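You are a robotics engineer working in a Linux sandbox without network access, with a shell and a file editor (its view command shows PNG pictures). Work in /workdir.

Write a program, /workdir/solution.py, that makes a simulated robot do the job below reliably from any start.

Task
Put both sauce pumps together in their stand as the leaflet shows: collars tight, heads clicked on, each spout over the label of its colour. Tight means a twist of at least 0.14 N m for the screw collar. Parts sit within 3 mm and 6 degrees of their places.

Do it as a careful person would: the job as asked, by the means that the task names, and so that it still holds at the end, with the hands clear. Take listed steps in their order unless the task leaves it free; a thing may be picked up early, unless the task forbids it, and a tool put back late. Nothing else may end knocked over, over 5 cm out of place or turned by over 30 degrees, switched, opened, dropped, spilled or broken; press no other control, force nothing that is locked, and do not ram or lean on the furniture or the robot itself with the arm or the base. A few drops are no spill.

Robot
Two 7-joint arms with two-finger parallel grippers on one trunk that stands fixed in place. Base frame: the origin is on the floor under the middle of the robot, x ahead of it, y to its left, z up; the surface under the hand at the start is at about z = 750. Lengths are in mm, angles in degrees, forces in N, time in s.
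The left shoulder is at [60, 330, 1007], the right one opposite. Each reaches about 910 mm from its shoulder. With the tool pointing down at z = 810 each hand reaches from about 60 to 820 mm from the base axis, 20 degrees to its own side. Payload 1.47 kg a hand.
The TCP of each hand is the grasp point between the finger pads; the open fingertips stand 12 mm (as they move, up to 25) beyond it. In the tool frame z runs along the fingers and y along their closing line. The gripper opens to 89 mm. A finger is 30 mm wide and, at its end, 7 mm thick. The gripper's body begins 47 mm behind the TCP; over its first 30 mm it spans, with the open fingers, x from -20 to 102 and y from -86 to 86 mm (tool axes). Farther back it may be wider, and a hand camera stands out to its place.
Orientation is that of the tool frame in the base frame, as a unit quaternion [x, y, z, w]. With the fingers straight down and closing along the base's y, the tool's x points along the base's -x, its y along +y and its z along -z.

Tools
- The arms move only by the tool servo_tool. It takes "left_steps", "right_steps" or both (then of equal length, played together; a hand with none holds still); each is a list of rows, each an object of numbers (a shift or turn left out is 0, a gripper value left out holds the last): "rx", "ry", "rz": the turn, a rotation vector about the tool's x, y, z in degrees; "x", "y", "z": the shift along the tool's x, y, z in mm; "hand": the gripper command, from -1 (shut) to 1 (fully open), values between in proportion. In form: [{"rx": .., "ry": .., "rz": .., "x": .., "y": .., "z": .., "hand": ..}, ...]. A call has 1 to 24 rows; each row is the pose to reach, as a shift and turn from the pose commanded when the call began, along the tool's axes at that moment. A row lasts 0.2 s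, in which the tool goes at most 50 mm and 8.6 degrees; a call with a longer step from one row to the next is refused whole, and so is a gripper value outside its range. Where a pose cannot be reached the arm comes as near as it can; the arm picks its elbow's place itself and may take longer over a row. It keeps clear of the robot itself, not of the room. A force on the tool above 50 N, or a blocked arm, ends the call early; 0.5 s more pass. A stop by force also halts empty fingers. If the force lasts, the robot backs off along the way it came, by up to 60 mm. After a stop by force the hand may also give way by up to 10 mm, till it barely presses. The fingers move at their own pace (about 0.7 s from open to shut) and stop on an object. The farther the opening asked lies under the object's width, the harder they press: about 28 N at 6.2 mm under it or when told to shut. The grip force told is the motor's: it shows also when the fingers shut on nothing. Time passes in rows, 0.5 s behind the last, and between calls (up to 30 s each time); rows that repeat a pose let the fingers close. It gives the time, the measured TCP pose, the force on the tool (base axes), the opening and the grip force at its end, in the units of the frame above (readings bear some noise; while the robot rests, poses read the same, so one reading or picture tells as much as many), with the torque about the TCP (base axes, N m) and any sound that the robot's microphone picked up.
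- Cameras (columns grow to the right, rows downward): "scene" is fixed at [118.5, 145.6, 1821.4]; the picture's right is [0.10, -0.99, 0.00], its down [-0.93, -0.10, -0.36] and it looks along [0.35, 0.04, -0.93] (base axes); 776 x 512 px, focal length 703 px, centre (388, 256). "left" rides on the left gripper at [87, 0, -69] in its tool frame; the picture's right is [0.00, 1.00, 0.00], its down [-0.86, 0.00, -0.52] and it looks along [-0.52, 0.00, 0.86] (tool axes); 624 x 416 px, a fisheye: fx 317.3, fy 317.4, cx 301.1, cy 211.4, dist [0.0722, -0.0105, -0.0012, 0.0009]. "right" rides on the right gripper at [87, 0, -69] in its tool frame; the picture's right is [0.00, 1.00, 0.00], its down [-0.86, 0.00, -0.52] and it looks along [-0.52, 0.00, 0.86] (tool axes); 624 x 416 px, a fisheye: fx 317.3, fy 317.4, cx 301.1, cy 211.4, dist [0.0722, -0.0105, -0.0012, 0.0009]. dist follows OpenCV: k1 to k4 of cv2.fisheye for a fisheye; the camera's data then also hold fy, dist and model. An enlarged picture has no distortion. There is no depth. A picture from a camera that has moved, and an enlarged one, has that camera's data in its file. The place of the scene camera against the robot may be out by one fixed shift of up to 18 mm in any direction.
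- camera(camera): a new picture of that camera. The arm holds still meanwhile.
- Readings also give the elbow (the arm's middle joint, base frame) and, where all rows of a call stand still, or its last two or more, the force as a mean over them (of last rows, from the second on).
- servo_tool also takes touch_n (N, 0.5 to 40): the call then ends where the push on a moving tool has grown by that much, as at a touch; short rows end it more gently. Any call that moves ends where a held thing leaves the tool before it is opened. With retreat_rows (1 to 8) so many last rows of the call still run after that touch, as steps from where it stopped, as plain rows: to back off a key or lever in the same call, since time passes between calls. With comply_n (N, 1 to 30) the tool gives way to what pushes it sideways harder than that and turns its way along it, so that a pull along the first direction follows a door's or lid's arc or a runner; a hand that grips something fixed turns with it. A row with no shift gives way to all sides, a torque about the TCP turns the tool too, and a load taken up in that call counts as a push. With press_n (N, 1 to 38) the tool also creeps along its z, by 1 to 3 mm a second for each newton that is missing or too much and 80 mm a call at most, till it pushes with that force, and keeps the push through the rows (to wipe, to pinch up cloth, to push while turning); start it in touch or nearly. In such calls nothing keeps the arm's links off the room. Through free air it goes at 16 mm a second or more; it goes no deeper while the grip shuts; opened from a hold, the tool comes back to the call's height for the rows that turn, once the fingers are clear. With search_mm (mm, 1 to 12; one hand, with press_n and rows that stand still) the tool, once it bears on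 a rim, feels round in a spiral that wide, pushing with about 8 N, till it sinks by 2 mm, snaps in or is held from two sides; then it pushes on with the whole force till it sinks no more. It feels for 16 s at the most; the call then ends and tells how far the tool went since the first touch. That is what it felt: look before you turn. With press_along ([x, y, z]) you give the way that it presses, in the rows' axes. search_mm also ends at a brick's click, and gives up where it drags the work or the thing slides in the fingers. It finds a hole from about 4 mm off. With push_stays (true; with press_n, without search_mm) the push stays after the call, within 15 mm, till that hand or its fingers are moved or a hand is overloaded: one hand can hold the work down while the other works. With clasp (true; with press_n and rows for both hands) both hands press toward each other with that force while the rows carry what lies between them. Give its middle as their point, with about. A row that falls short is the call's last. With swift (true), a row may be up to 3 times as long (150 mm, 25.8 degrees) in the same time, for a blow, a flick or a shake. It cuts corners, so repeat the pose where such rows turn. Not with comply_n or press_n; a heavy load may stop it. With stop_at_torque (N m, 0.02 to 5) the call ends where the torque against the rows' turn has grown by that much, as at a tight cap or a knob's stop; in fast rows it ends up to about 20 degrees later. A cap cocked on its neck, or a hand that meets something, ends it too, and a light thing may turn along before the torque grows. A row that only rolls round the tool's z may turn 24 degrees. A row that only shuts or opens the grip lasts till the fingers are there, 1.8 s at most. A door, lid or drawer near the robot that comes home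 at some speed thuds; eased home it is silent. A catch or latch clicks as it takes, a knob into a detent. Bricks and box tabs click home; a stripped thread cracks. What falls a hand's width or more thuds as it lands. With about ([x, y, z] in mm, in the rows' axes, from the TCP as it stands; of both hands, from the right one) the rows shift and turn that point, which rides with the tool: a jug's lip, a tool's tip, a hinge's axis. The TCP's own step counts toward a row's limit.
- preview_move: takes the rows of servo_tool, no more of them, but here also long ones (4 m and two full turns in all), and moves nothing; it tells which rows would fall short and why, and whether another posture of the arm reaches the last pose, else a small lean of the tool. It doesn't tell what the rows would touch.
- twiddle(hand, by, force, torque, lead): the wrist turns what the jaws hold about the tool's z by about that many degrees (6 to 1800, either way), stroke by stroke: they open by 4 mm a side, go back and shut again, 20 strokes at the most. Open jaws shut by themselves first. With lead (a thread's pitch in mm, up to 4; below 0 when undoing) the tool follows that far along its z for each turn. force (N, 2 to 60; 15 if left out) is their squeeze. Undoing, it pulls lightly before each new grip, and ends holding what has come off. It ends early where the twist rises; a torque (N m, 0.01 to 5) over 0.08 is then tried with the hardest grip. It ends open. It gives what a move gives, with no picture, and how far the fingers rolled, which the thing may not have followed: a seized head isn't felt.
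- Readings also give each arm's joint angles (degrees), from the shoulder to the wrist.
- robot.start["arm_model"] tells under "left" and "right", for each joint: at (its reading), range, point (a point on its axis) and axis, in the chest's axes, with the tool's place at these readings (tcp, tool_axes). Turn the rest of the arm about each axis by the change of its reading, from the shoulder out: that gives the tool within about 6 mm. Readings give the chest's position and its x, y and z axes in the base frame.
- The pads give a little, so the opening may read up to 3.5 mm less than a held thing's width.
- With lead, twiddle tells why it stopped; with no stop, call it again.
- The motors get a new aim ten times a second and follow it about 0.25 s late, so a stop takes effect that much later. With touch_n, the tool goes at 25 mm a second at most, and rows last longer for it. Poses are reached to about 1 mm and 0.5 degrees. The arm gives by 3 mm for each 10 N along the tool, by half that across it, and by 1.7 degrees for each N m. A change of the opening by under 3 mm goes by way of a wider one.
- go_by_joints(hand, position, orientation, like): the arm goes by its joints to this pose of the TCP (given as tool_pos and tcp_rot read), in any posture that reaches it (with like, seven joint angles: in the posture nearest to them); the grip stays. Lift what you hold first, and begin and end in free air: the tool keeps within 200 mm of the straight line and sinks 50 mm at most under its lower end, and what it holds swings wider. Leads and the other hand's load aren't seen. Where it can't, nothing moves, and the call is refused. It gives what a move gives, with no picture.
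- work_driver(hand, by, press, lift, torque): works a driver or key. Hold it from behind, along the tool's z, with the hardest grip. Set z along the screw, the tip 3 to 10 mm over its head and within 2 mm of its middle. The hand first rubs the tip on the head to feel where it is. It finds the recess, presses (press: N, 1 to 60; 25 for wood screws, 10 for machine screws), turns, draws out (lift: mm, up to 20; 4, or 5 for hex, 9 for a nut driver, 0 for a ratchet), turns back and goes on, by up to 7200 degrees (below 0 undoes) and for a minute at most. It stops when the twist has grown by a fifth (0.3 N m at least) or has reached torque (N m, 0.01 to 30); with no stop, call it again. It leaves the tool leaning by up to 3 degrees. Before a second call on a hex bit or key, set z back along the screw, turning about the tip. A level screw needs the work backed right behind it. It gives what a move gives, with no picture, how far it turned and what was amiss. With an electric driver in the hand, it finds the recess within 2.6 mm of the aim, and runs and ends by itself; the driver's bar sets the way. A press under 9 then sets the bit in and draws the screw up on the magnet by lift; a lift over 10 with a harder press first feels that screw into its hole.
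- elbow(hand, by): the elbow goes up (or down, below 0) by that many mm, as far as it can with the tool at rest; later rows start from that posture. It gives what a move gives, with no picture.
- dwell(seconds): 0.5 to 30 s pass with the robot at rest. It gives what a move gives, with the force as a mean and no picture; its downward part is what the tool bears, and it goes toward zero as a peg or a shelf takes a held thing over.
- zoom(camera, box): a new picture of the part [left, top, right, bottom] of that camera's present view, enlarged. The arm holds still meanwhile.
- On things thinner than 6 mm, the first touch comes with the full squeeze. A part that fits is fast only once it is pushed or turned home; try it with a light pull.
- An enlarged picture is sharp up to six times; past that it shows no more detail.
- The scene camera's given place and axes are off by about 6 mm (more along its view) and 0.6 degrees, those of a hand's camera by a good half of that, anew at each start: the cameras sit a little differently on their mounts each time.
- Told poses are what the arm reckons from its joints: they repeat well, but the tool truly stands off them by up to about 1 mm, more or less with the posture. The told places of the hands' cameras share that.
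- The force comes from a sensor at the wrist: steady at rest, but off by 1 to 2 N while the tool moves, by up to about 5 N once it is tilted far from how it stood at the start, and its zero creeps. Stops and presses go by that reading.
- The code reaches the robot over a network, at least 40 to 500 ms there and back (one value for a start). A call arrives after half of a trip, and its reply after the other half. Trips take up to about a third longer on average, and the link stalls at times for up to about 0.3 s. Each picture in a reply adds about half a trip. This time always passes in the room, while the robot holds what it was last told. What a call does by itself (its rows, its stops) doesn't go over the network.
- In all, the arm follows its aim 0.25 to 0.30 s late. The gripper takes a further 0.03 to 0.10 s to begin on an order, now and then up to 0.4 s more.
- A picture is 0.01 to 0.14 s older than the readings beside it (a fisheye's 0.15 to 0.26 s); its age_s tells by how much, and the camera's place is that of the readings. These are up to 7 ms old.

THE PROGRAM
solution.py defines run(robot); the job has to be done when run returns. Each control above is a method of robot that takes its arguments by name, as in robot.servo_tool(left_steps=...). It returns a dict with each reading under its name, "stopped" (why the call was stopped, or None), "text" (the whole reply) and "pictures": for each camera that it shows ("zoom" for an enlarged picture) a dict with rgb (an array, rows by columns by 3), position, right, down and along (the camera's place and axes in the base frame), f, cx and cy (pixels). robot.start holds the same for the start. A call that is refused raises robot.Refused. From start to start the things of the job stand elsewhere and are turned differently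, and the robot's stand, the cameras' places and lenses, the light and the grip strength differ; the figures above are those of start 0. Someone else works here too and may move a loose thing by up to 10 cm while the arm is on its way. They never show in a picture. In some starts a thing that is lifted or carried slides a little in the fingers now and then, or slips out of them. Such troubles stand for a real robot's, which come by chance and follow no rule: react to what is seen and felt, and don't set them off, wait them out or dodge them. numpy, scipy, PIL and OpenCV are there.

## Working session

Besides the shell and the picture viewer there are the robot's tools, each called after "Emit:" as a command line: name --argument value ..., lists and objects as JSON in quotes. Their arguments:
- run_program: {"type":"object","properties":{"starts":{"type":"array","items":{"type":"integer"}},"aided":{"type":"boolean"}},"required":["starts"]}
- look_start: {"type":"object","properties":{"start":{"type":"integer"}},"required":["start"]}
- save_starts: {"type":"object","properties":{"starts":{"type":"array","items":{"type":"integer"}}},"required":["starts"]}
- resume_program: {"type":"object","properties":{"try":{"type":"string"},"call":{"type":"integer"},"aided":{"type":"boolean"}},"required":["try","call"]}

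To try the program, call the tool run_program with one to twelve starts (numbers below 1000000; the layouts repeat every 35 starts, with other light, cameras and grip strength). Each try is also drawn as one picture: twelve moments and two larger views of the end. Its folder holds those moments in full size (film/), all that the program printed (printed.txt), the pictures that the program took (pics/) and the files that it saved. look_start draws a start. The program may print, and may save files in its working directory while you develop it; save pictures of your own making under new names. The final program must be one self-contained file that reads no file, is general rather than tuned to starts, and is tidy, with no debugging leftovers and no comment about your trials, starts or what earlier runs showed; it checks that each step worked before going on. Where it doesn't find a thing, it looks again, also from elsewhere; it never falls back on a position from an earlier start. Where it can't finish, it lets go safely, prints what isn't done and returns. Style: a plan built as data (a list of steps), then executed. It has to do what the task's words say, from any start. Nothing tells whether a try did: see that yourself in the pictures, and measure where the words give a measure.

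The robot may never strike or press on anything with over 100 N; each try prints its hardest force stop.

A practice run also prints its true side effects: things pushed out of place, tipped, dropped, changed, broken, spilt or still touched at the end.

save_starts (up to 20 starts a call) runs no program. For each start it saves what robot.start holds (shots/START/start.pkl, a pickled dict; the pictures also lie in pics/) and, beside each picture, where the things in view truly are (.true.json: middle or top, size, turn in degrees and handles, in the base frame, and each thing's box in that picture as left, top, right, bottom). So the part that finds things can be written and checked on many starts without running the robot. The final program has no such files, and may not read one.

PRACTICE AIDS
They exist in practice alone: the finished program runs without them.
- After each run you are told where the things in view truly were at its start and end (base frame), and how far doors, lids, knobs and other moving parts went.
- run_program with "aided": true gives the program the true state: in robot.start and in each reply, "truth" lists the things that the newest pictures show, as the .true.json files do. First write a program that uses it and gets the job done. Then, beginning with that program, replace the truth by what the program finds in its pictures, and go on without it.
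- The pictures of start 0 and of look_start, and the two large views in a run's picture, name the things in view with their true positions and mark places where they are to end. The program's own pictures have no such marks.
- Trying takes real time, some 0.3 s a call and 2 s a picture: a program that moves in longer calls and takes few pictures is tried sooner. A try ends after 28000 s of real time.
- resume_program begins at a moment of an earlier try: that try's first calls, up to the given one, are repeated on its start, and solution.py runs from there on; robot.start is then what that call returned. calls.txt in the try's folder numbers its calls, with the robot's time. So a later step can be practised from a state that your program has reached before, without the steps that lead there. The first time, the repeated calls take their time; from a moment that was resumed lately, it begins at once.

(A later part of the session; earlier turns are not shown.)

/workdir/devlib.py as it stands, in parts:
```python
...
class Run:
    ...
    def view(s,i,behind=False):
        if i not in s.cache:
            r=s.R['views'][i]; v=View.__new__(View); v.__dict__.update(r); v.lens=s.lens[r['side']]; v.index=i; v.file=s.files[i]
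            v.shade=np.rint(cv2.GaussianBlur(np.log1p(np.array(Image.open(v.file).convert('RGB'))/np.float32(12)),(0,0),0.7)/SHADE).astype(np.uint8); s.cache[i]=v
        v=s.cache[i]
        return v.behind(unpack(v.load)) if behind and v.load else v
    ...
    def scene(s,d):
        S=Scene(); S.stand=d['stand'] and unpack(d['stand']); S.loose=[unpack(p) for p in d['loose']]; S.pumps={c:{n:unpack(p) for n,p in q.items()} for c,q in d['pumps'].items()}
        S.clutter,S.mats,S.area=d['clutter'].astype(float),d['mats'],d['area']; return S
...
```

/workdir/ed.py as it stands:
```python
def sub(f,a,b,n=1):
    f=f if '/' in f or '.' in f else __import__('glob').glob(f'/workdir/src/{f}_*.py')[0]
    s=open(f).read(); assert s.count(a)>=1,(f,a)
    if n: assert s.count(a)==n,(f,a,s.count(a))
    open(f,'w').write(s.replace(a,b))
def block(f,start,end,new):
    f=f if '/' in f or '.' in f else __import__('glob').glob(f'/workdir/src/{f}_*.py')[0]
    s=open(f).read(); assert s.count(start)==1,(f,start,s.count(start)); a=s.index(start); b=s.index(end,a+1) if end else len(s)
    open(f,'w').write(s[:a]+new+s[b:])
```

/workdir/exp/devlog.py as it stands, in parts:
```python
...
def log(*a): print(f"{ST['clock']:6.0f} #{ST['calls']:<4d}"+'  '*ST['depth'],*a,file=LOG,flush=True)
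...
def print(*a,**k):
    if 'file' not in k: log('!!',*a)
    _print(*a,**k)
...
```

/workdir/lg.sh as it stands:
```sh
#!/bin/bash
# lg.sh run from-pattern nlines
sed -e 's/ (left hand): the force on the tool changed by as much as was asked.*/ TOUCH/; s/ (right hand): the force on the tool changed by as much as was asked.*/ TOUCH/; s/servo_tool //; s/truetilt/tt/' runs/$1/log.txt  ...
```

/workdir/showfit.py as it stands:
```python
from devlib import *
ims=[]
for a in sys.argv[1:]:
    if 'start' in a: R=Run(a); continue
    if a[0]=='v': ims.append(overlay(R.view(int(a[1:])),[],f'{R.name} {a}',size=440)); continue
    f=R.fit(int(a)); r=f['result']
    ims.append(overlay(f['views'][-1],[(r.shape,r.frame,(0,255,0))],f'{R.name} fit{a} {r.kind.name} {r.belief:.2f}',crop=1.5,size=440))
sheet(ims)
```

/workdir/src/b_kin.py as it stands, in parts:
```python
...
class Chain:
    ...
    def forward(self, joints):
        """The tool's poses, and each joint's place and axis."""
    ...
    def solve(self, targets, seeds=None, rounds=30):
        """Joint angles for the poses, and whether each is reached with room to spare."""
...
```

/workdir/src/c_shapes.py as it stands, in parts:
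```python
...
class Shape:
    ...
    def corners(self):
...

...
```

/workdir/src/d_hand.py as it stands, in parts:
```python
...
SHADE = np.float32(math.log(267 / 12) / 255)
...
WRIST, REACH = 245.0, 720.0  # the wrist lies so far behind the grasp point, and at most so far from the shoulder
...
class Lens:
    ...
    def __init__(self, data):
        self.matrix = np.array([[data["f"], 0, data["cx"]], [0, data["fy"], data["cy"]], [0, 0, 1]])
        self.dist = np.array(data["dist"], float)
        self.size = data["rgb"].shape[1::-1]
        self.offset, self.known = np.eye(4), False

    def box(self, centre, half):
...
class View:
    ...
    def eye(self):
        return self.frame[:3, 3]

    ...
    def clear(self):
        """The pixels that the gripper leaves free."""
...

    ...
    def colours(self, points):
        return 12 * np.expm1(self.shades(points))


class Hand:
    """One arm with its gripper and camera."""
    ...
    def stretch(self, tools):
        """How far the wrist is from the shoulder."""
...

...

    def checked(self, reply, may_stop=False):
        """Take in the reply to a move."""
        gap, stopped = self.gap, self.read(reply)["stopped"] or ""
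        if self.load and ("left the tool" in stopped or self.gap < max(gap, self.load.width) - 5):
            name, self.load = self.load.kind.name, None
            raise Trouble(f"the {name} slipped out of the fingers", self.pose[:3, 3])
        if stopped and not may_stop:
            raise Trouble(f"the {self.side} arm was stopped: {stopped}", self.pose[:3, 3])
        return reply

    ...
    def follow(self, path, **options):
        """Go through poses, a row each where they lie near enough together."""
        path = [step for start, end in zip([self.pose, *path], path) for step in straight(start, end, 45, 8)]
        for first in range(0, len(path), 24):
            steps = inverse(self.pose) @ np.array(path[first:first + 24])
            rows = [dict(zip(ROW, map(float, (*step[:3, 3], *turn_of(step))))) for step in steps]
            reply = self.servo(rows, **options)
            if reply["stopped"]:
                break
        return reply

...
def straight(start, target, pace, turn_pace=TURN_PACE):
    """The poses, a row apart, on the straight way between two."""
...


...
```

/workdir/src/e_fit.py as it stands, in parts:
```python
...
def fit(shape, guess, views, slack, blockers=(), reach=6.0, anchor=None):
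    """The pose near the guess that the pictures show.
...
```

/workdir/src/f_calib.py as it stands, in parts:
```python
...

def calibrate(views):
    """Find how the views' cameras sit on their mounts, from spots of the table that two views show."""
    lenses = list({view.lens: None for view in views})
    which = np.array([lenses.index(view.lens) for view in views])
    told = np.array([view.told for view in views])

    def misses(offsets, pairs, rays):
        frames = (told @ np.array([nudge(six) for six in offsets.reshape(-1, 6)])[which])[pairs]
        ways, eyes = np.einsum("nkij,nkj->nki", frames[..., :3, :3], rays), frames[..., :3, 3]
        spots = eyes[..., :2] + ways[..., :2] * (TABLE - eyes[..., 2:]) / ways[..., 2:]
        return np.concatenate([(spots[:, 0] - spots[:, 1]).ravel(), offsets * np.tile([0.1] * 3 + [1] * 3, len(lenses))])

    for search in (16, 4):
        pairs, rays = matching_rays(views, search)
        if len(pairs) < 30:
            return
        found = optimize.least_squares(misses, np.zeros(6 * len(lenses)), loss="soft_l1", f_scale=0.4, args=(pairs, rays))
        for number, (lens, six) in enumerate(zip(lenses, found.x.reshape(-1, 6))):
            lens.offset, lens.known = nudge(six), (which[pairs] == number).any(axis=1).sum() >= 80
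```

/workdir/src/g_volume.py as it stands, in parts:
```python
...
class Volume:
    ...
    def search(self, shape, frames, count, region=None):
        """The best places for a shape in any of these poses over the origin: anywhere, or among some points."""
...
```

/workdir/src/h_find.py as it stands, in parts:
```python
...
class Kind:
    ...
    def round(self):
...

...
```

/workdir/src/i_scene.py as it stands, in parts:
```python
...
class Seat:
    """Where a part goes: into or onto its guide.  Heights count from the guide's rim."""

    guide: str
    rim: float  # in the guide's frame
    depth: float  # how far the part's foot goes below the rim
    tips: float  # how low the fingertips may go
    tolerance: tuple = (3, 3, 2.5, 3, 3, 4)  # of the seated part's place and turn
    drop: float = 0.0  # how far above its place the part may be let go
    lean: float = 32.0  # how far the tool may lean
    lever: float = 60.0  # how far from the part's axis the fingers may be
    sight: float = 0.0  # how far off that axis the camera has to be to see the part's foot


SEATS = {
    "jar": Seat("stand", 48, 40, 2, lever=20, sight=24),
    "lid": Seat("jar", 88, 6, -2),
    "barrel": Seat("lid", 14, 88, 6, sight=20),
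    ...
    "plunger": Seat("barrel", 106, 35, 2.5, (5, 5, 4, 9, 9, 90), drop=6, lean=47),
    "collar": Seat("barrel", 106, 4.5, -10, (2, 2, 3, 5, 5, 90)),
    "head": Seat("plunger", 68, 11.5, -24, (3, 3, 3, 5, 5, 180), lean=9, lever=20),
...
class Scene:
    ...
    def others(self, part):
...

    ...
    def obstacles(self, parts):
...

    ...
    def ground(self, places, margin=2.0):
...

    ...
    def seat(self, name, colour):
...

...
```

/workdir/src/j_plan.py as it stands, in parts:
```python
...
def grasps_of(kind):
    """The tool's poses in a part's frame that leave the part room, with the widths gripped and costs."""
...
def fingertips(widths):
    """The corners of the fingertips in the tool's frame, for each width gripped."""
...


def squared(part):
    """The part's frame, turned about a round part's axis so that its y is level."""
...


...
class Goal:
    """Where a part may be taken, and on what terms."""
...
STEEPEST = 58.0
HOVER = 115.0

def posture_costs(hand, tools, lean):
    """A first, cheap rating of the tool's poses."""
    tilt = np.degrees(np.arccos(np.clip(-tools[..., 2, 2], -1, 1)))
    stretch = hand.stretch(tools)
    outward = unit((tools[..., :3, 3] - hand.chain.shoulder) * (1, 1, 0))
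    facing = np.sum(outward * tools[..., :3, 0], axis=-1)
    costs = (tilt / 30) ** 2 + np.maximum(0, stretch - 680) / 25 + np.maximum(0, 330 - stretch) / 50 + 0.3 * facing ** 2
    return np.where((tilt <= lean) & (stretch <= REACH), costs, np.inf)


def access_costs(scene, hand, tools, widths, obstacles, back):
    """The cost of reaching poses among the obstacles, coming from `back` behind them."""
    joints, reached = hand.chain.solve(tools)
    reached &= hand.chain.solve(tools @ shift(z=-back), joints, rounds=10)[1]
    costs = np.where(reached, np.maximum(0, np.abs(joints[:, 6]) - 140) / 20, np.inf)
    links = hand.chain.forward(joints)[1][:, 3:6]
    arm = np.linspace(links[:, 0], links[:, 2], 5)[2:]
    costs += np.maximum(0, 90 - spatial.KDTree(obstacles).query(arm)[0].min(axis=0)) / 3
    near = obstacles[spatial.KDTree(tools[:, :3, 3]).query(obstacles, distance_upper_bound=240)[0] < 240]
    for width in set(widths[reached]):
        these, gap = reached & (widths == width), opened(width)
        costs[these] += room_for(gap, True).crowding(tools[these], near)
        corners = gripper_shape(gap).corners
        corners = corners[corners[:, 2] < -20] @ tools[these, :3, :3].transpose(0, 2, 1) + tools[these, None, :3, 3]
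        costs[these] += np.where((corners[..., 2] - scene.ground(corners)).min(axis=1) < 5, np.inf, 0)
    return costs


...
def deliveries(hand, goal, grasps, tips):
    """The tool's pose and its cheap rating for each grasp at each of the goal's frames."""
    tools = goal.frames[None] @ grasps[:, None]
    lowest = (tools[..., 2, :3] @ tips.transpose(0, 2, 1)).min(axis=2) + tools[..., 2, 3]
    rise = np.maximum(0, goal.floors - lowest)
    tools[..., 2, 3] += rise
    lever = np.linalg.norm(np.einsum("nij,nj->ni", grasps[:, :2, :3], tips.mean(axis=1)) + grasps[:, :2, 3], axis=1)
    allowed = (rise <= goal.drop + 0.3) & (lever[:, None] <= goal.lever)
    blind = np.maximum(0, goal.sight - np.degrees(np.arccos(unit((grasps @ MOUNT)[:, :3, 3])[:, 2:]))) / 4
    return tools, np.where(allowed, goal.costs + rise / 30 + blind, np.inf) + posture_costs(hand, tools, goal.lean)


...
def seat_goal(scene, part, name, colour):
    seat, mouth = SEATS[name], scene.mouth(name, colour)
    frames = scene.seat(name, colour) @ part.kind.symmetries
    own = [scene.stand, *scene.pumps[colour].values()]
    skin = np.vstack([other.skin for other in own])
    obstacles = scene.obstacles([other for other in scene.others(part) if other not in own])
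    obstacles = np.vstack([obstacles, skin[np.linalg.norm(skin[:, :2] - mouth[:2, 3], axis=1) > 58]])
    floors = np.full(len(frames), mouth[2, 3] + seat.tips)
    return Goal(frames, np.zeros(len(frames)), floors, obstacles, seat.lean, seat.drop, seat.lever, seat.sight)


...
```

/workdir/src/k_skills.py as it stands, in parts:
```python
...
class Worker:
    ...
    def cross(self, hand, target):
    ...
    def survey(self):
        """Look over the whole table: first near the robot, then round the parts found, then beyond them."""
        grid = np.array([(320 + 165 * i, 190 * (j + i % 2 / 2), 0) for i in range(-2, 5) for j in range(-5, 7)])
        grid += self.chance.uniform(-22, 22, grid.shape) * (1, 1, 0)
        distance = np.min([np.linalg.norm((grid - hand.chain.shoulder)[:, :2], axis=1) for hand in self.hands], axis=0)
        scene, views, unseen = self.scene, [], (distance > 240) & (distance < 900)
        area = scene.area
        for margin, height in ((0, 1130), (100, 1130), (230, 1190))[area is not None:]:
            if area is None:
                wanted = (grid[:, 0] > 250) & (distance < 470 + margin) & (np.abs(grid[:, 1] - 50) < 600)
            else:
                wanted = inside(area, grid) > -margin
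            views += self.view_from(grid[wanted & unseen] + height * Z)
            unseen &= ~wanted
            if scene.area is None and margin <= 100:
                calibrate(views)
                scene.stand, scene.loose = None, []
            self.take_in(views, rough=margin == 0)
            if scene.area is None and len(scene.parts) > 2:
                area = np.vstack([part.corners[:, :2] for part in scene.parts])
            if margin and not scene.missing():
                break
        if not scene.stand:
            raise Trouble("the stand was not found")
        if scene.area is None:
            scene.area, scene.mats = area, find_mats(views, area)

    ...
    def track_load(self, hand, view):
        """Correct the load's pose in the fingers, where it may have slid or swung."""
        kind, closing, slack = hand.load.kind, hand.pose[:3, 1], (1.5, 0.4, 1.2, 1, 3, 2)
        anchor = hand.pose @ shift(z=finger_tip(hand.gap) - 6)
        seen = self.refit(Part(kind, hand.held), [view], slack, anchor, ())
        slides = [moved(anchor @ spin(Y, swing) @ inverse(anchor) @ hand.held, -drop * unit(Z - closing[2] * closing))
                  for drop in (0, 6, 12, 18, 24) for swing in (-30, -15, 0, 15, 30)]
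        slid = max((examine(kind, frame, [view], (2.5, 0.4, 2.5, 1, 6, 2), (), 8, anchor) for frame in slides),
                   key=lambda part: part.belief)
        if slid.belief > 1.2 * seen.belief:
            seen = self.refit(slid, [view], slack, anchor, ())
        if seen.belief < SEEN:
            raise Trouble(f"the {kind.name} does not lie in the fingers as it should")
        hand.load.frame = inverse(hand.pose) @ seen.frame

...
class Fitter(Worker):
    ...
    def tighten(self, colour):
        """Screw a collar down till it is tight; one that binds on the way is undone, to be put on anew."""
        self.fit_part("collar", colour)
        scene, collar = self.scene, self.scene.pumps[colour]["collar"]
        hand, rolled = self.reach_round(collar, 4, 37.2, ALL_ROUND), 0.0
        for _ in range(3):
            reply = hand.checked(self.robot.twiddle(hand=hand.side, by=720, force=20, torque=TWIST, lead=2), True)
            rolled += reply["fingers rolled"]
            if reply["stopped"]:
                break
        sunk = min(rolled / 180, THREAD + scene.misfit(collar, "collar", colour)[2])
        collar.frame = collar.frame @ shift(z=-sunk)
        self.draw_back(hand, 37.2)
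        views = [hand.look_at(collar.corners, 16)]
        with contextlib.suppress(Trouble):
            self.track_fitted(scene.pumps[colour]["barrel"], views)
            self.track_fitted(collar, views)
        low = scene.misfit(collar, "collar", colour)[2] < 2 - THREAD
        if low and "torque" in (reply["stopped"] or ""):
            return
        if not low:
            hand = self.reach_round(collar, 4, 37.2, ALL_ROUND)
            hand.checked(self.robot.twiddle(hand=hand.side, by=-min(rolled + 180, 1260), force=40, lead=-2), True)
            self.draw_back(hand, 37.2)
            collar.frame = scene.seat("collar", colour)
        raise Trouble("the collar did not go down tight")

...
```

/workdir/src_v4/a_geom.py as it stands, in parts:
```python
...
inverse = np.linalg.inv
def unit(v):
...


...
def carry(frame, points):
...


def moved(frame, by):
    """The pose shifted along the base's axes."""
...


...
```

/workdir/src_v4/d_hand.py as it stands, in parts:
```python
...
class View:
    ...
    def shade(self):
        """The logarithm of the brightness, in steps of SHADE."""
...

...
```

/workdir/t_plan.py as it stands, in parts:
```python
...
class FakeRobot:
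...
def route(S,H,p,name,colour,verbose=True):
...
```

```bash
cd /workdir; export OMP_NUM_THREADS=1 OPENBLAS_NUM_THREADS=1; grep -n "stretch\|WRIST\|REACH" src/*.py | cut -c1-200; cat > t_str.py <<'E'
from t_plan import *
for n in (0,10,20,31):
  F=FakeRobot(n); H=[Hand(F,'left'),Hand(F,'right')]
  for h in H:
    T,P,_=h.chain.forward([[0,40,0,e,0,60,0] for e in range(10,60)]); d=np.linalg.norm(P[:,5]-h.chain.shoulder,axis=1); w=carry(inverse(T[0]),P[0,5]); print(w,np.hypot(*w[:2]),d.max(),10+d.argmax(),d[[20,25,30,35,40]])
E
python3 t_str.py; grep -h "short by" runs/020_start{41,43,49,59}/log.txt | cut -c1-230 | tr -s ' '
```

```text
src/d_hand.py:12:WRIST, REACH = 245.0, 720.0  # the wrist lies so far behind the grasp point, and at most so far from the shoulder
src/d_hand.py:148:    def stretch(self, tools):
src/d_hand.py:150:        return np.linalg.norm(tools[..., :3, 3] - WRIST * tools[..., :3, 2] - self.chain.shoulder, axis=-1)
src/d_hand.py:155:        x, y, z = carry(tool, -WRIST * Z) - self.chain.shoulder
src/d_hand.py:156:        excess = math.hypot(x, y) - math.sqrt((REACH - 12) ** 2 - z ** 2)
src/j_plan.py:105:    stretch = hand.stretch(tools)
src/j_plan.py:108:    costs = (tilt / 30) ** 2 + np.maximum(0, stretch - 680) / 25 + np.maximum(0, 330 - stretch) / 50 + 0.3 * facing ** 2
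src/j_plan.py:109:    return np.where((tilt <= lean) & (stretch <= REACH), costs, np.inf)
src/k_skills.py:451:            options += [(100 * lean + hand.stretch(tool) / 10 + abs(q[6]) / 2, hand, tool)
[ -76.01    0.04 -246.84] 76.01335740295846 648.8561392198071 23 [647.62 645.27 641.7  636.92 630.93]
[ -75.97    0.02 -246.84] 75.97132100811584 648.906939504186 23 [647.67 645.32 641.75 636.96 630.97]
[ -75.98   -0.06 -246.87] 75.98028725776118 648.7740308085004 23 [647.54 645.2  641.63 636.85 630.86]
[ -75.99   -0.02 -246.86] 75.98917075301327 648.8887994493127 23 [647.65 645.3  641.73 636.95 630.96]
[ -75.98    0.07 -246.81] 75.98197975276605 648.7695740160916 23 [647.54 645.19 641.62 636.84 630.85]
[ -75.92   -0.03 -246.78] 75.9209903459864 648.8094477815702 23 [647.58 645.23 641.66 636.87 630.89]
[ -75.94    0.05 -246.84] 75.94325750333613 648.8768782412914 23 [647.64 645.29 641.72 636.93 630.95]
[ -75.94    0.04 -246.73] 75.93796129131697 648.8223243478541 23 [647.59 645.24 641.67 636.88 630.9 ]
 1159 #589 . servo_tool [471.8 59.9 928.8] F [ 0.1 0.2 -0.3] gap 21.8 ['left hand out of reach, approached as far as the arm can: row 4 (row 4: the arm is stretched; short by 15.0 mm']
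 611 #349 . servo_tool [ 534. -265.6 858.7] F [0. 0.7 0. ] gap 32.8 ['left hand out of reach, approached as far as the arm can: row 5 (row 5: the arm is stretched; short by 4.0 mm ']
 680 #389 . servo_tool [617.4 190.4 949.2] F [0.1 0.1 0.5] gap 19.3 ['right hand out of reach, approached as far as the arm can: row 2 (row 2: the arm is stretched; short by 3.0 mm']
 843 #397 . servo_tool [609.4 5.6 916.1] F [ 0.5 0. -1.1] gap 14.0 ['left hand out of reach, approached as far as the arm can: row 1 (row 1: the arm is stretched; short by 15.0 mm']
 846 #400 . servo_tool [608.7 5.5 914.1] F [ 0.1 0.3 -1.3] gap 14.0 ['left hand out of reach, approached as far as the arm can: row 1 (row 1: the arm is stretched; short by 15.0 mm']
 850 #403 . servo_tool [608.7 6. 915.5] F [ 0.1 0.1 -0.8] gap 14.0 ['left hand out of reach, approached as far as the arm can: row 1 (row 1: the arm is stretched; short by 16.0 mm']
 855 #406 . servo_tool [609.7 5.2 915.8] F [ 0.6 0.5 -0.7] gap 14.0 ['left hand out of reach, approached as far as the arm can: row 1 (row 1: the arm is stretched; short by 15.0 mm']
 859 #409 . servo_tool [609.5 6. 914.8] F [ 0.3 0.4 -1. ] gap 14.0 ['left hand out of reach, approached as far as the arm can: row 1 (row 1: the arm is stretched; short by 15.0 mm']
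 863 #412 . servo_tool [609.6 5.8 914.6] F [ 0.5 0.5 -1. ] gap 14.0 ['left hand out of reach, approached as far as the arm can: row 1 (row 1: the arm is stretched; short by 14.0 mm']
 867 #415 . servo_tool [608.8 5.6 913.9] F [ 0. 0.7 -0.7] gap 14.0 ['left hand out of reach, approached as far as the arm can: row 1 (row 1: the arm is stretched; short by 15.0 mm']
 870 #418 . servo_tool [607.6 7.2 914.9] F [ 0.4 0.2 -1.1] gap 14.0 ['left hand out of reach, approached as far as the arm can: row 1 (row 1: the arm is stretched; short by 17.0 mm']
 352 #170 . servo_tool [665.6 540. 840.4] F [-0.1 -0.5 0.5] gap 88.8 ['left hand out of reach, approached as far as the arm can: row 3 (row 3: the arm is stretched; short by 5.0 mm ']
 369 #182 . servo_tool [689.5 556.3 836.5] F [-0.2 0. 3.3] gap 89.5 ['left hand out of reach, approached as far as the arm can: row 4 (row 4: the arm is stretched; short by 7.0 mm ']
 387 #195 . servo_tool [678.8 549.7 837.3] F [-0.6 -1.3 2.5] gap 89.2 ['left hand out of reach, approached as far as the arm can: row 3 (row 3: the arm is stretched; short by 3.0 mm ', 'stopped in row 4 : TOUCH']
 449 #229 . servo_tool [671.9 548.2 840. ] F [-0.4 -0.8 0.3] gap 88.8 ['left hand out of reach, approached as far as the arm can: row 3 (row 3: the arm is stretched; short by 4.0 mm ']
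 500 #266 . servo_tool [676.6 546.4 839.2] F [-0.7 -0.6 0.2] gap 88.8 ['left hand out of reach, approached as far as the arm can: row 3 (row 3: the arm is stretched; short by 4.0 mm ']
 518 #279 . servo_tool [676. 548.7 838.2] F [-0.5 -0.8 2.4] gap 89.2 ['left hand out of reach, approached as far as the arm can: row 4 (row 4: the arm is stretched; short by 8.0 mm ', 'stopped in row 5 : TOUCH']
```

```bash
cd /workdir; export OMP_NUM_THREADS=1 OPENBLAS_NUM_THREADS=1; python3 - <<'E'
from ed import *
sub('d','''WRIST, REACH = 245.0, 720.0  # the wrist lies so far behind the grasp point, and at most so far from the shoulder''',
'''WRIST, CRANK = 246.8, 76.0  # the wrist joint lies so far behind the grasp point, and so far off the tool's axis
REACH = 647.0  # from the shoulder to the wrist joint''')
block('d','    def stretch(self, tools):','    def checked(','''    def stretch(self, tools):
        """How far from the shoulder the wrist joint has to be at the least."""
        way = tools[..., :3, 3] - WRIST * tools[..., :3, 2] - self.chain.shoulder
        along = np.sum(way * tools[..., :3, 2], axis=-1)
        return np.hypot(along, np.linalg.norm(np.cross(way, tools[..., :3, 2]), axis=-1) - CRANK)

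    def above(self, tool, floor):
        """The pose raised till the gripper and its load clear a height, and drawn in to stay within reach."""
        tool = moved(tool, max(0, floor - carry(tool, self.body)[:, 2].min()) * Z)
        inward = unit((self.chain.shoulder - carry(tool, -WRIST * Z)) * (1, 1, 0))
        for _ in range(4):
            tool = moved(tool, max(0, self.stretch(tool) - REACH + 6) * inward)
        return tool

''')
E
cat > t_str.py <<'E'
from t_plan import *
for run in ('020_start66','020_start43','020_start59','020_start49','019_start10','020_start41'):
    R=Run(run); F=FakeRobot(int(run.split('start')[1])); H={s:Hand(F,s) for s in('left','right')}
    o=[(float(H[v['side']].stretch(v['tool']).round(1)),float(H[v['side']].chain.solve(v['tool'])[0][0,3].round()),v['call']) for v in R.R['views']]
    print(run,*sorted(o,key=lambda t:-t[0])[:12])
    if '59' in run:
        for v in R.R['views']:
            if v['call'] in(168,180,193,227,264,277): print(v['call'],H['left'].stretch(v['tool']),v['tool'][:3,3],v['tool'][:3,2],v['tool'][:3,0],H['left'].chain.solve(v['tool']))
E
python3 t_str.py; ./lg.sh 020_start59 "slipped" 22
```

```text
020_start66 (649.1, 30.0, 636) (649.0, 30.0, 528) (648.7, 30.0, 593) (648.6, 30.0, 1135) (648.5, 30.0, 572) (648.4, 30.0, 657) (648.3, 30.0, 507) (642.8, 38.0, 360) (639.7, 42.0, 244) (638.7, 43.0, 1147) (638.1, 44.0, 241) (637.7, 44.0, 739)
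020_start43 (648.7, 30.0, 388) (633.0, 48.0, 537) (632.4, 48.0, 540) (631.6, 50.0, 347) (630.6, 50.0, 385) (626.4, 53.0, 344) (623.8, 55.0, 314) (623.2, 55.0, 582) (622.7, 55.0, 476) (619.1, 58.0, 417) (619.0, 58.0, 549) (615.7, 60.0, 255)
020_start59 (642.7, 37.0, 274) (642.4, 39.0, 165) (642.0, 37.0, 237) (641.9, 39.0, 224) (641.5, 38.0, 261) (640.3, 39.0, 177) (639.3, 40.0, 190) (638.8, 43.0, 168) (637.9, 42.0, 264) (637.3, 44.0, 227) (637.2, 42.0, 193) (635.8, 45.0, 277)
168 638.7769494507621 [656.3 536.6 841.7] [-0.25 -0.19 -0.95] [ 0.58 -0.82  0.01] (array([[-21.12,  60.62,   0.03,  43.1 ,   4.97,  93.81, -76.26]]), array([ True]))
180 634.8815538731138 [678.5 549.7 838.5] [ 0.14 -0.73 -0.67] [-0.41  0.57 -0.71] (array([[-34.74,  65.85,   0.26,  44.54,  42.79,  92.61,  76.12]]), array([ True]))
193 637.2407181452381 [668.9 545.6 838.5] [ 0.09 -0.74 -0.67] [ 0.38 -0.6   0.71] (array([[ -34.68,   66.84,    0.24,   42.44,   41.32,   95.89, -105.01]]), array([ True]))
227 637.2751372757741 [660.8 544.  841.3] [-0.14 -0.37 -0.92] [-0.48  0.83 -0.27] (array([[-25.86,  60.79,   0.08,  44.23,  15.97,  92.29,  90.15]]), array([ True]))
264 637.9336970101086 [667.4 540.5 839.9] [ 0.07 -0.74 -0.67] [ 0.35 -0.61  0.71] (array([[ -34.19,   66.94,    0.23,   41.82,   40.6 ,   96.87, -105.99]]), array([ True]))
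277 635.786521782317 [664.7 546.1 839. ] [-0.02 -0.56 -0.83] [-0.43  0.75 -0.5 ] (array([[-30.43,  62.44,   0.16,  44.86,  28.32,  92.51,  80.95]]), array([ True]))
020_start49 (637.4, 45.0, 90) (636.4, 46.0, 93) (635.1, 47.0, 80) (634.3, 47.0, 77) (613.4, 61.0, 103) (613.4, 61.0, 106) (608.9, 62.0, 155) (607.9, 62.0, 158) (607.0, 64.0, 74) (604.3, 66.0, 69) (603.2, 66.0, 96) (602.2, 67.0, 99)
019_start10 (648.0, 30.0, 238) (638.9, 43.0, 504) (636.0, 46.0, 516) (635.6, 46.0, 507) (633.3, 48.0, 314) (633.2, 47.0, 262) (632.3, 49.0, 311) (632.2, 49.0, 235) (629.3, 51.0, 352) (628.9, 50.0, 265) (628.2, 52.0, 407) (625.3, 54.0, 254)
020_start41 (637.9, 44.0, 588) (637.3, 45.0, 68) (636.9, 45.0, 71) (636.4, 45.0, 219) (635.9, 46.0, 65) (635.8, 46.0, 62) (633.7, 47.0, 56) (626.5, 53.0, 383) (626.2, 53.0, 380) (622.8, 56.0, 510) (622.7, 56.0, 77) (622.4, 56.0, 222)
 267 #131 !! While trying to fit the jar of the green pump: the jar slipped out of the fingers.
 270 #133 look_round [662.9 536.7 947.9]
 301 #155 fit14 v38 closer jar b=0.58>1.42 at [679.2 316.3 793.1] tilt 55 err [ 37.2 -37.7 -8.9] tt 0
 335 #161 fit15 v40 closer jar b=2.41>1.97 at [727.3 561.1 783.5] tilt 90 err [ 0.3 1.1 -0.5] tt 90
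 335 #161 scene2 5 views: gh:2.6 rh:2.6 bal:2.4 bal:2.3 col:2.3 lid:2.1 bar:2.1 col:2.1 plu:2.0 spr:1.9 bar:1.8 plu:1.6 spr:1.6 lid:2.4 jar:2.0(t90) missing {}
 335 #161 pick jar [727.3 561.1 783.5] t90 cost 24.4 left tilt 1 yaw -55 tip [-8. -0. 44.] w88.0
 344 #165 fit16 v41 jar b=2.81 d=[-0.3 0.1 -0.5] r=[-0.3 0.4 -0.1] tilt 90.1 err [-0. 1.2 -1. ] tt 90
 349 #168 fit17 v42 jar b=2.36 d=[-0.1 0.1 0.1] r=[-0. 0.1 0. ] tilt 90.2 err [-0.1 1.3 -0.9] tt 90
 352 #170 . [665.6 540. 840.4] F [-0.1 -0.5 0.5] gap 88.8 ['left hand out of reach, approached as far as the arm can: row 3 (row 3: the arm is stretched; short by 5.0 mm ']
 352 #171 REFUSED row 1 steps farther than a row can; nothing moved
 352 #171 !! While trying to fit the jar of the green pump: row 1 steps farther than a row can; nothing moved.
 354 #173 pick jar [726.9 561.3 783.1] t90 cost 24.7 left tilt 45 yaw 125 tip [-17.5 -17. 44. ] w88.0
 361 #177 fit18 v43 jar b=3.14 d=[ 0.9 -1.7 0.8] r=[ 0.2 0.1 -0.1] tilt 90.3 err [ 0.8 -0.4 -0.1] tt 90
 366 #180 fit19 v44 jar b=2.39 d=[-0.1 0.1 0.3] r=[ 0.2 -0. -0. ] tilt 90.1 err [-0.3 -0.3 0.2] tt 90
 369 #182 . [689.5 556.3 836.5] F [-0.2 0. 3.3] gap 89.5 ['left hand out of reach, approached as far as the arm can: row 4 (row 4: the arm is stretched; short by 7.0 mm ']
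 369 #183 REFUSED row 1 steps farther than a row can; nothing moved
 369 #183 !! While trying to fit the jar of the green pump: row 1 steps farther than a row can; nothing moved.
 371 #185 pick jar [727.7 559.7 784.2] t90 cost 24.5 left tilt 45 yaw -55 tip [-17.5 -17. 44. ] w88.0
 379 #190 fit20 v45 jar b=3.43 d=[ 3.8 6.3 -0.5] r=[-0.3 0.7 -2.8] tilt 90.9 err [-0.5 -0. -0.3] tt 90
 384 #193 fit21 v46 jar b=2.65 d=[ 0.2 -0.1 -0.3] r=[ 0.6 -0.4 0.1] tilt 90.2 err [-1.2 0.9 -0.7] tt 90
 387 #195 . [678.8 549.7 837.3] F [-0.6 -1.3 2.5] gap 89.2 ['left hand out of reach, approached as far as the arm can: row 3 (row 3: the arm is stretched; short by 3.0 mm ', 'stopped in row 4 : 
 387 #195 !! While trying to fit the jar of the green pump: the fingers did not get round the jar.
 389 #197 look_round [731.8 565.9 783.3]
```

```bash
cd /workdir; export OMP_NUM_THREADS=1 OPENBLAS_NUM_THREADS=1; sed -n 186,213p src/c_shapes.py; cat > t_h37.py <<'E'
from t_plan import *
R=Run('020_start37'); S=R.scene(R.R['scenes'][7]); F=FakeRobot(37); H=[Hand(F,'left'),Hand(F,'right')]
p=S.loose[0]; print(p.frame, S.stand.frame, p.corners[:,2].min())
grasps, widths, grasp_costs = grasps_of(p.kind)
picks = squared(p) @ grasps
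tips = fingertips(widths)
soles = tips @ picks[:, :3, :3].transpose(0, 2, 1) + picks[:, None, :3, 3]
lift = (soles[..., 2] - S.ground(soles)).min(axis=1)
ok=np.flatnonzero((lift>0.3)&(picks[:,2,2]<-0.5))
print(len(grasps),len(ok),set(widths[ok]))
obst=S.obstacles(S.others(p))
for h in H:
    a=posture_costs(h,picks[ok],STEEPEST); b=access_costs(S,h,picks[ok],widths[ok],obst,HOVER)
    print(h.side,np.sort(a+b)[:20])
print(route(S,H,p,'head','green'))
E
python3 t_h37.py; python3 showfit.py 020_start37 166 v178
```

```text
def head_shape(colour):
    shape = Shape(2.5).post(13.9, 0, 19).post(16.45, 19, 23).ring(13.9, 0).ring(16.45, 19).ring(16.45, 23)
    shape.post(8, 23, 25, False).rod(4.05, (15, 0, 16), (49, 0, 16)).rod(4.05, (52, 0, 14), (59.5, 0, 5))
    return shape.paint(colour, sleeve(10, 0, 24), sleeve(14, 9), lattice((24, 34, 44), [0], (12, 20)),
                       lattice((24, 34, 44), (-4, 4), [16]))


def finger_tip(gap):
    """How far the fingertips stand beyond the grasp point."""
    return math.sqrt(55 ** 2 - (gap / 2 - 8.9) ** 2) - 30.04


@functools.lru_cache(maxsize=None)
def gripper_shape(gap):
    """The gripper, its camera and the wrist, in the tool's frame."""
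    half, tip = gap / 2, finger_tip(gap)
    shape = Shape()
    for side in (-1, 1):
        shape.block((-15, 15), sorted((side * half, side * (half + 7))), (tip - 40, tip), False)
        shape.block((-9, 9), sorted((side * half, side * (half + 13))), (tip - 40, tip - 9), False)
        knuckle, elbow = np.array([0, side * (half + 12), tip - 46]), (0, side * (47 + 0.75 * half), tip - 70)
        shape.rod(11, knuckle, elbow, False).rod(11, knuckle + 6 * Z, (0, side * 20, -70), False)
        shape.rod(10, elbow, (0, side * 35, -105), False)
    shape.block((-22, 30), (-52, 52), (-100, -47), False).block((-38, 38), (-52, 52), (-170, -100), False)
    shape.block((-57, -31), (-16, 16), (-118, -82), False).rod(12, (37, 0, -122), (85, 0, -92), False)
    return shape.block((74, 112), (-15, 15), (-100, -65), False).post(50, -340, -160, False)
[[ -1.     0.1   -0.01 677.  ]
 [  0.1    1.    -0.    36.74]
 [  0.01  -0.    -1.   775.96]
 [  0.     0.     0.     1.  ]] [[ -0.13   0.99   0.   654.72]
 [ -0.99  -0.13   0.   204.66]
 [  0.     0.     1.   750.  ]
 [  0.     0.     0.     1.  ]] 750.8988580814399
3241 138 {np.float64(8.0)}
left [0.32 0.32 0.32 0.32 0.32 0.34 0.34 0.34 0.53 0.54 0.55 0.55 0.56 0.57 0.58 0.58 0.6  0.61 0.62 0.63]
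right [0.24 0.24 0.25 0.25 0.25 0.26 0.26 0.26 0.31 0.33 0.33 0.34 0.34 0.36 0.36 0.38 0.46 0.46 0.47 0.47]
['2s None']
```

View /workdir/v/a.png

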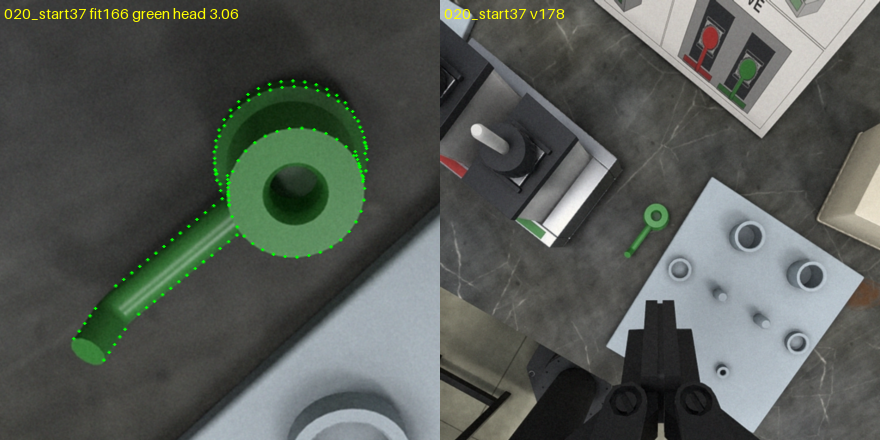

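```bash
cd /workdir; export OMP_NUM_THREADS=1 OPENBLAS_NUM_THREADS=1; cp -r src src_v5; python3 - <<'E'
from ed import *
# white balance
sub('d','''        self.offset, self.known = np.eye(4), False
''','''        self.offset, self.gains, self.known = np.eye(4), np.ones(3), False
''')
sub('d','''        return 12 * np.expm1(self.shades(points))
''','''        return 12 * np.expm1(self.shades(points)) * self.lens.gains
''')
sub('f','''def calibrate(views):
''','''MARBLE = np.array([68, 68, 65.6])


def balance_colours(views):
    """Find the gains with which each camera shows the table's top in its true colour."""
    for lens in {view.lens for view in views}:
        shades = np.vstack([view.shade[::6, ::6][view.clear[::6, ::6] > 0] for view in views if view.lens is lens])
        low, high = np.percentile(shades[:, 1], (15, 45))
        seen = 12 * np.expm1(SHADE * shades[(shades[:, 1] >= low) & (shades[:, 1] <= high)].mean(axis=0))
        lens.gains = MARBLE / seen * np.clip(seen[1] / MARBLE[1], 0.75, 1.3) ** -1 * seen[1] / MARBLE[1]


def calibrate(views):
''')
sub('f','''        lens.gains = MARBLE / seen * np.clip(seen[1] / MARBLE[1], 0.75, 1.3) ** -1 * seen[1] / MARBLE[1]
''','''        lens.gains = MARBLE / seen
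''')
sub('k','''                calibrate(views)
''','''                calibrate(views)
                balance_colours(views)
''')
# follow
sub('d','''            if reply["stopped"]:
                break
        return reply

    def miss''','''            if reply["stopped"] or self.miss(path[:first + 24][-1]) > 4:
                break
        return reply

    def miss''')
sub('d','straight(start, end, 45, 8)]','straight(start, end, 45, 7.5)]')
# ball
sub('k','''for drop in (0, 6, 12, 18, 24) for swing in (-30, -15, 0, 15, 30)]''','''for drop in (0, 6, 12, 18, 24) for swing in ((0,) if kind.name == "ball" else (-30, -15, 0, 15, 30))]''')
# reach
block('j','def posture_costs(','def access_costs(','''def posture_costs(hand, tools, lean, lift=26.0):
    """A first, cheap rating of the tool's poses, from which it has to rise straight up by `lift`."""
    tilt = np.degrees(np.arccos(np.clip(-tools[..., 2, 2], -1, 1)))
    stretch = hand.stretch(tools)
    utmost = np.maximum(stretch, hand.stretch(tools, lift))
    outward = unit((tools[..., :3, 3] - hand.chain.shoulder) * (1, 1, 0))
    facing = np.sum(outward * tools[..., :3, 0], axis=-1)
    costs = (tilt / 30) ** 2 + np.maximum(0, stretch - 610) / 25 + np.maximum(0, 260 - stretch) / 50 + 0.3 * facing ** 2
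    return np.where((tilt <= lean) & (utmost <= REACH), costs + 6 * np.exp(np.minimum(utmost - REACH, 0) / 4), np.inf)


''')
sub('d','''    def stretch(self, tools):
        """How far from the shoulder the wrist joint has to be at the least."""
        way = tools[..., :3, 3] - WRIST * tools[..., :3, 2] - self.chain.shoulder
''','''    def stretch(self, tools, lift=0.0):
        """How far from the shoulder the wrist joint has to be at the least, with the tool so much higher."""
        way = tools[..., :3, 3] + np.multiply.outer(lift, Z) - WRIST * tools[..., :3, 2] - self.chain.shoulder
''')
sub('j','''    sight: float = 0.0


@dataclass
class Move''','''    sight: float = 0.0
    lift: float = 25.0  # the length of the straight way down


@dataclass
class Move''')
sub('j','''    return tools, np.where(allowed, goal.costs + rise / 30 + blind, np.inf) + posture_costs(hand, tools, goal.lean)''',
'''    costs = goal.costs + rise / 30 + blind + posture_costs(hand, tools, goal.lean, np.maximum(0, goal.lift - rise))
    return tools, np.where(allowed, costs, np.inf)''')
sub('j','''    return Goal(frames, np.zeros(len(frames)), floors, obstacles, seat.lean, seat.drop, seat.lever, seat.sight)''',
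'''    return Goal(frames, np.zeros(len(frames)), floors, obstacles, seat.lean, seat.drop, seat.lever, seat.sight,
                seat.depth + seat.stem + 5)''')
sub('i','''    sight: float = 0.0  # how far off that axis the camera has to be to see the part's foot
''','''    sight: float = 0.0  # how far off that axis the camera has to be to see the part's foot
    stem: float = 0.0  # the height of a stem that the part has to pass over first
''')
sub('i','''(2, 2, 3, 5, 5, 90)),''','''(2, 2, 3, 5, 5, 90), stem=33),''')
E
grep -n "entry" src/k_skills.py | cut -c1-150; grep -n "def plunger_shape" -A5 src/c_shapes.py
```

```text
264:        entry = pivot @ spin(X, slant) @ inverse(pivot)
265:        self.travel(hand, hand.above(tool @ entry @ shift(z=-HOVER), TABLE + 125))
268:            aim = hand.above(tool @ entry @ shift(z=-back), TABLE)
276:        before = tool @ entry @ shift(z=-30)
277:        hand.follow(straight(hand.pose, before, 5) + straight(before, tool @ entry, 4) + straight(tool @ entry, tool, 4, 2),
327:    def line_up(self, hand, name, colour, tool_at, entry):
330:        self.travel(hand, hand.above(tool_at(entry - 45), scene.skyline(guides[0].middle[None], 120) + 20))
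331:        for depth in (None, entry - 9):
347:        entry = SEATS["plunger"].depth - SEATS["head"].rim if stem else 0
360:            self.line_up(hand, name, colour, tool_at, entry)
365:            enough, start = min(last, seat.depth) - 3, min(entry, last) - 4
370:                    slow = depths[-1] < entry + 8 or depths[-1] > last - 12 or stem
375:                start = max(depth_now() - 3, entry - 4) if name != "head" else -4
176:def plunger_shape():
177-    shape = Shape(2.5).post(8.5, 0, 2.5, False).post(10.15, 2.5, 12).post(5, 12, 66).post(3.8, 66, 68, False)
178-    shape.ring(10.15, 2.5).ring(10.15, 7.5).ring(10.15, 12).ring(5, 66).ring(3.8, 68)
179-    return shape.paint("white", sleeve(5, 25, 40, 55), sleeve(7.8, 12), sleeve(2, 68))
180-
181-
```

```bash
cd /workdir; python3 - <<'E'
import glob,re,numpy as np,collections
D=collections.defaultdict(list); C=collections.defaultdict(list)
for f in sorted(glob.glob('/workdir/runs/0[12][90]_*/log.txt')):
    prev=''
    for l in open(f):
        m=re.search(r'fit(\d+) v(\d+) (\w+|\w+ head) b=(\S+) d=',l)
        if m and ' pick ' in prev: D[m[3]].append(float(m[4]))
        m=re.search(r'closer (.*?) b=(\S+)>(\S+) at.*?(err \[(.*?)\]|$)',l)
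        if m:
            e=np.linalg.norm(np.array(m[5].split(),float)) if m[5] else -1
            C[m[1],e<5].append((float(m[2]),float(m[3])))
        if '. servo' not in l and '. go_by' not in l: prev=l
for k,v in D.items(): print(k,len(v),np.sort(v)[:6],np.median(v))
for k,v in sorted(C.items()): print(k,sorted(v,key=lambda a:-a[1])[:14])
E
```

```text
jar 49 [0.4  1.51 1.74 2.32 2.46 2.52] 3.01
lid 33 [2.97 3.01 3.02 3.04 3.05 3.05] 3.2
barrel 33 [0.67 1.82 2.03 2.06 2.23 2.25] 2.53
ball 29 [2.13 2.22 2.24 2.33 2.38 2.46] 2.84
spring 33 [0.19 0.49 0.69 1.09 1.75 2.28] 3.1
plunger 29 [0.8  1.96 2.04 2.12 2.13 2.18] 2.42
collar 35 [2.02 2.06 2.16 2.21 2.26 2.28] 2.42
red head 15 [2.84 3.   3.06 3.1  3.18 3.2 ] 3.26
green head 14 [2.48 2.59 2.94 2.98 3.02 3.14] 3.165
('ball', np.True_) [(1.37, 2.86), (1.46, 2.41), (1.59, 1.94), (1.38, 1.88), (1.43, 1.33)]
('barrel', np.False_) [(2.16, 1.48), (0.78, 0.89), (0.94, 0.78), (0.83, 0.69), (1.01, 0.22)]
('barrel', np.True_) [(1.58, 2.59), (1.58, 2.54), (1.56, 2.54), (1.32, 2.45), (1.45, 2.42), (1.6, 2.2), (1.44, 2.18), (1.38, 2.17), (1.75, 1.9), (1.46, 1.83), (1.06, 1.53)]
('collar', np.True_) [(1.55, 1.76)]
('green head', True) [(2.41, 3.06), (2.16, 1.66), (0.86, 1.15), (0.59, 0.89)]
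('jar', np.False_) [(1.1, 1.86), (0.76, 1.65), (1.48, 1.63), (1.14, 1.54), (0.94, 1.52), (0.93, 1.49), (0.89, 1.48), (0.98, 1.47), (0.72, 1.46), (0.85, 1.45), (0.58, 1.42), (1.05, 1.38), (0.97, 1.38), (0.58, 1.37)]
('jar', np.True_) [(1.34, 2.13), (2.47, 2.02), (1.97, 1.98), (2.41, 1.97), (1.48, 1.83), (1.34, 1.7), (1.01, 1.68), (2.29, 1.58), (1.6, 0.76), (1.92, 0.69), (1.43, 0.55), (2.21, 0.3), (1.99, 0.2), (1.99, 0.19)]
('lid', np.False_) [(0.74, 1.25), (0.71, 0.79), (0.71, 0.76), (0.59, 0.73), (0.7, 0.72), (0.62, 0.72), (0.58, 0.7), (0.84, 0.6), (0.57, 0.59), (0.72, 0.59), (0.66, 0.57), (0.6, 0.05)]
('lid', np.True_) [(2.55, 2.71), (2.1, 2.54), (2.32, 2.51)]
('plunger', np.False_) [(0.6, 1.51), (0.58, 1.2), (0.57, 1.1), (0.57, 0.93), (0.59, 0.92), (0.57, 0.9), (0.57, 0.89), (0.56, 0.87), (0.64, 0.86), (0.59, 0.83), (0.7, 0.81), (0.61, 0.76), (0.56, 0.61), (0.67, 0.56)]
('plunger', np.True_) [(1.5, 2.39), (1.6, 2.36), (1.35, 2.32), (0.64, 2.32), (0.57, 2.26), (1.82, 2.24), (1.26, 2.22), (0.74, 2.03), (1.42, 2.02), (0.85, 1.96), (1.74, 1.86), (1.45, 1.81), (1.42, 1.8), (1.62, 1.38)]
('spring', np.False_) [(0.64, 2.06), (0.84, 1.83), (0.91, 1.82), (0.56, 1.62), (0.66, 1.47), (0.76, 1.47), (2.26, 1.37), (1.7, 1.22), (1.21, 1.1), (1.14, 1.1), (0.78, 0.99), (0.82, 0.91), (0.9, 0.75), (0.79, 0.55)]
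('spring', np.True_) [(1.06, 5.16), (1.16, 4.34), (1.02, 3.64), (1.59, 3.48), (1.35, 3.03), (1.47, 3.01), (1.47, 2.95), (1.07, 2.8), (1.23, 2.67), (1.0, 2.44), (1.55, 2.3), (1.45, 2.18), (1.55, 2.14), (1.41, 2.08)]
```

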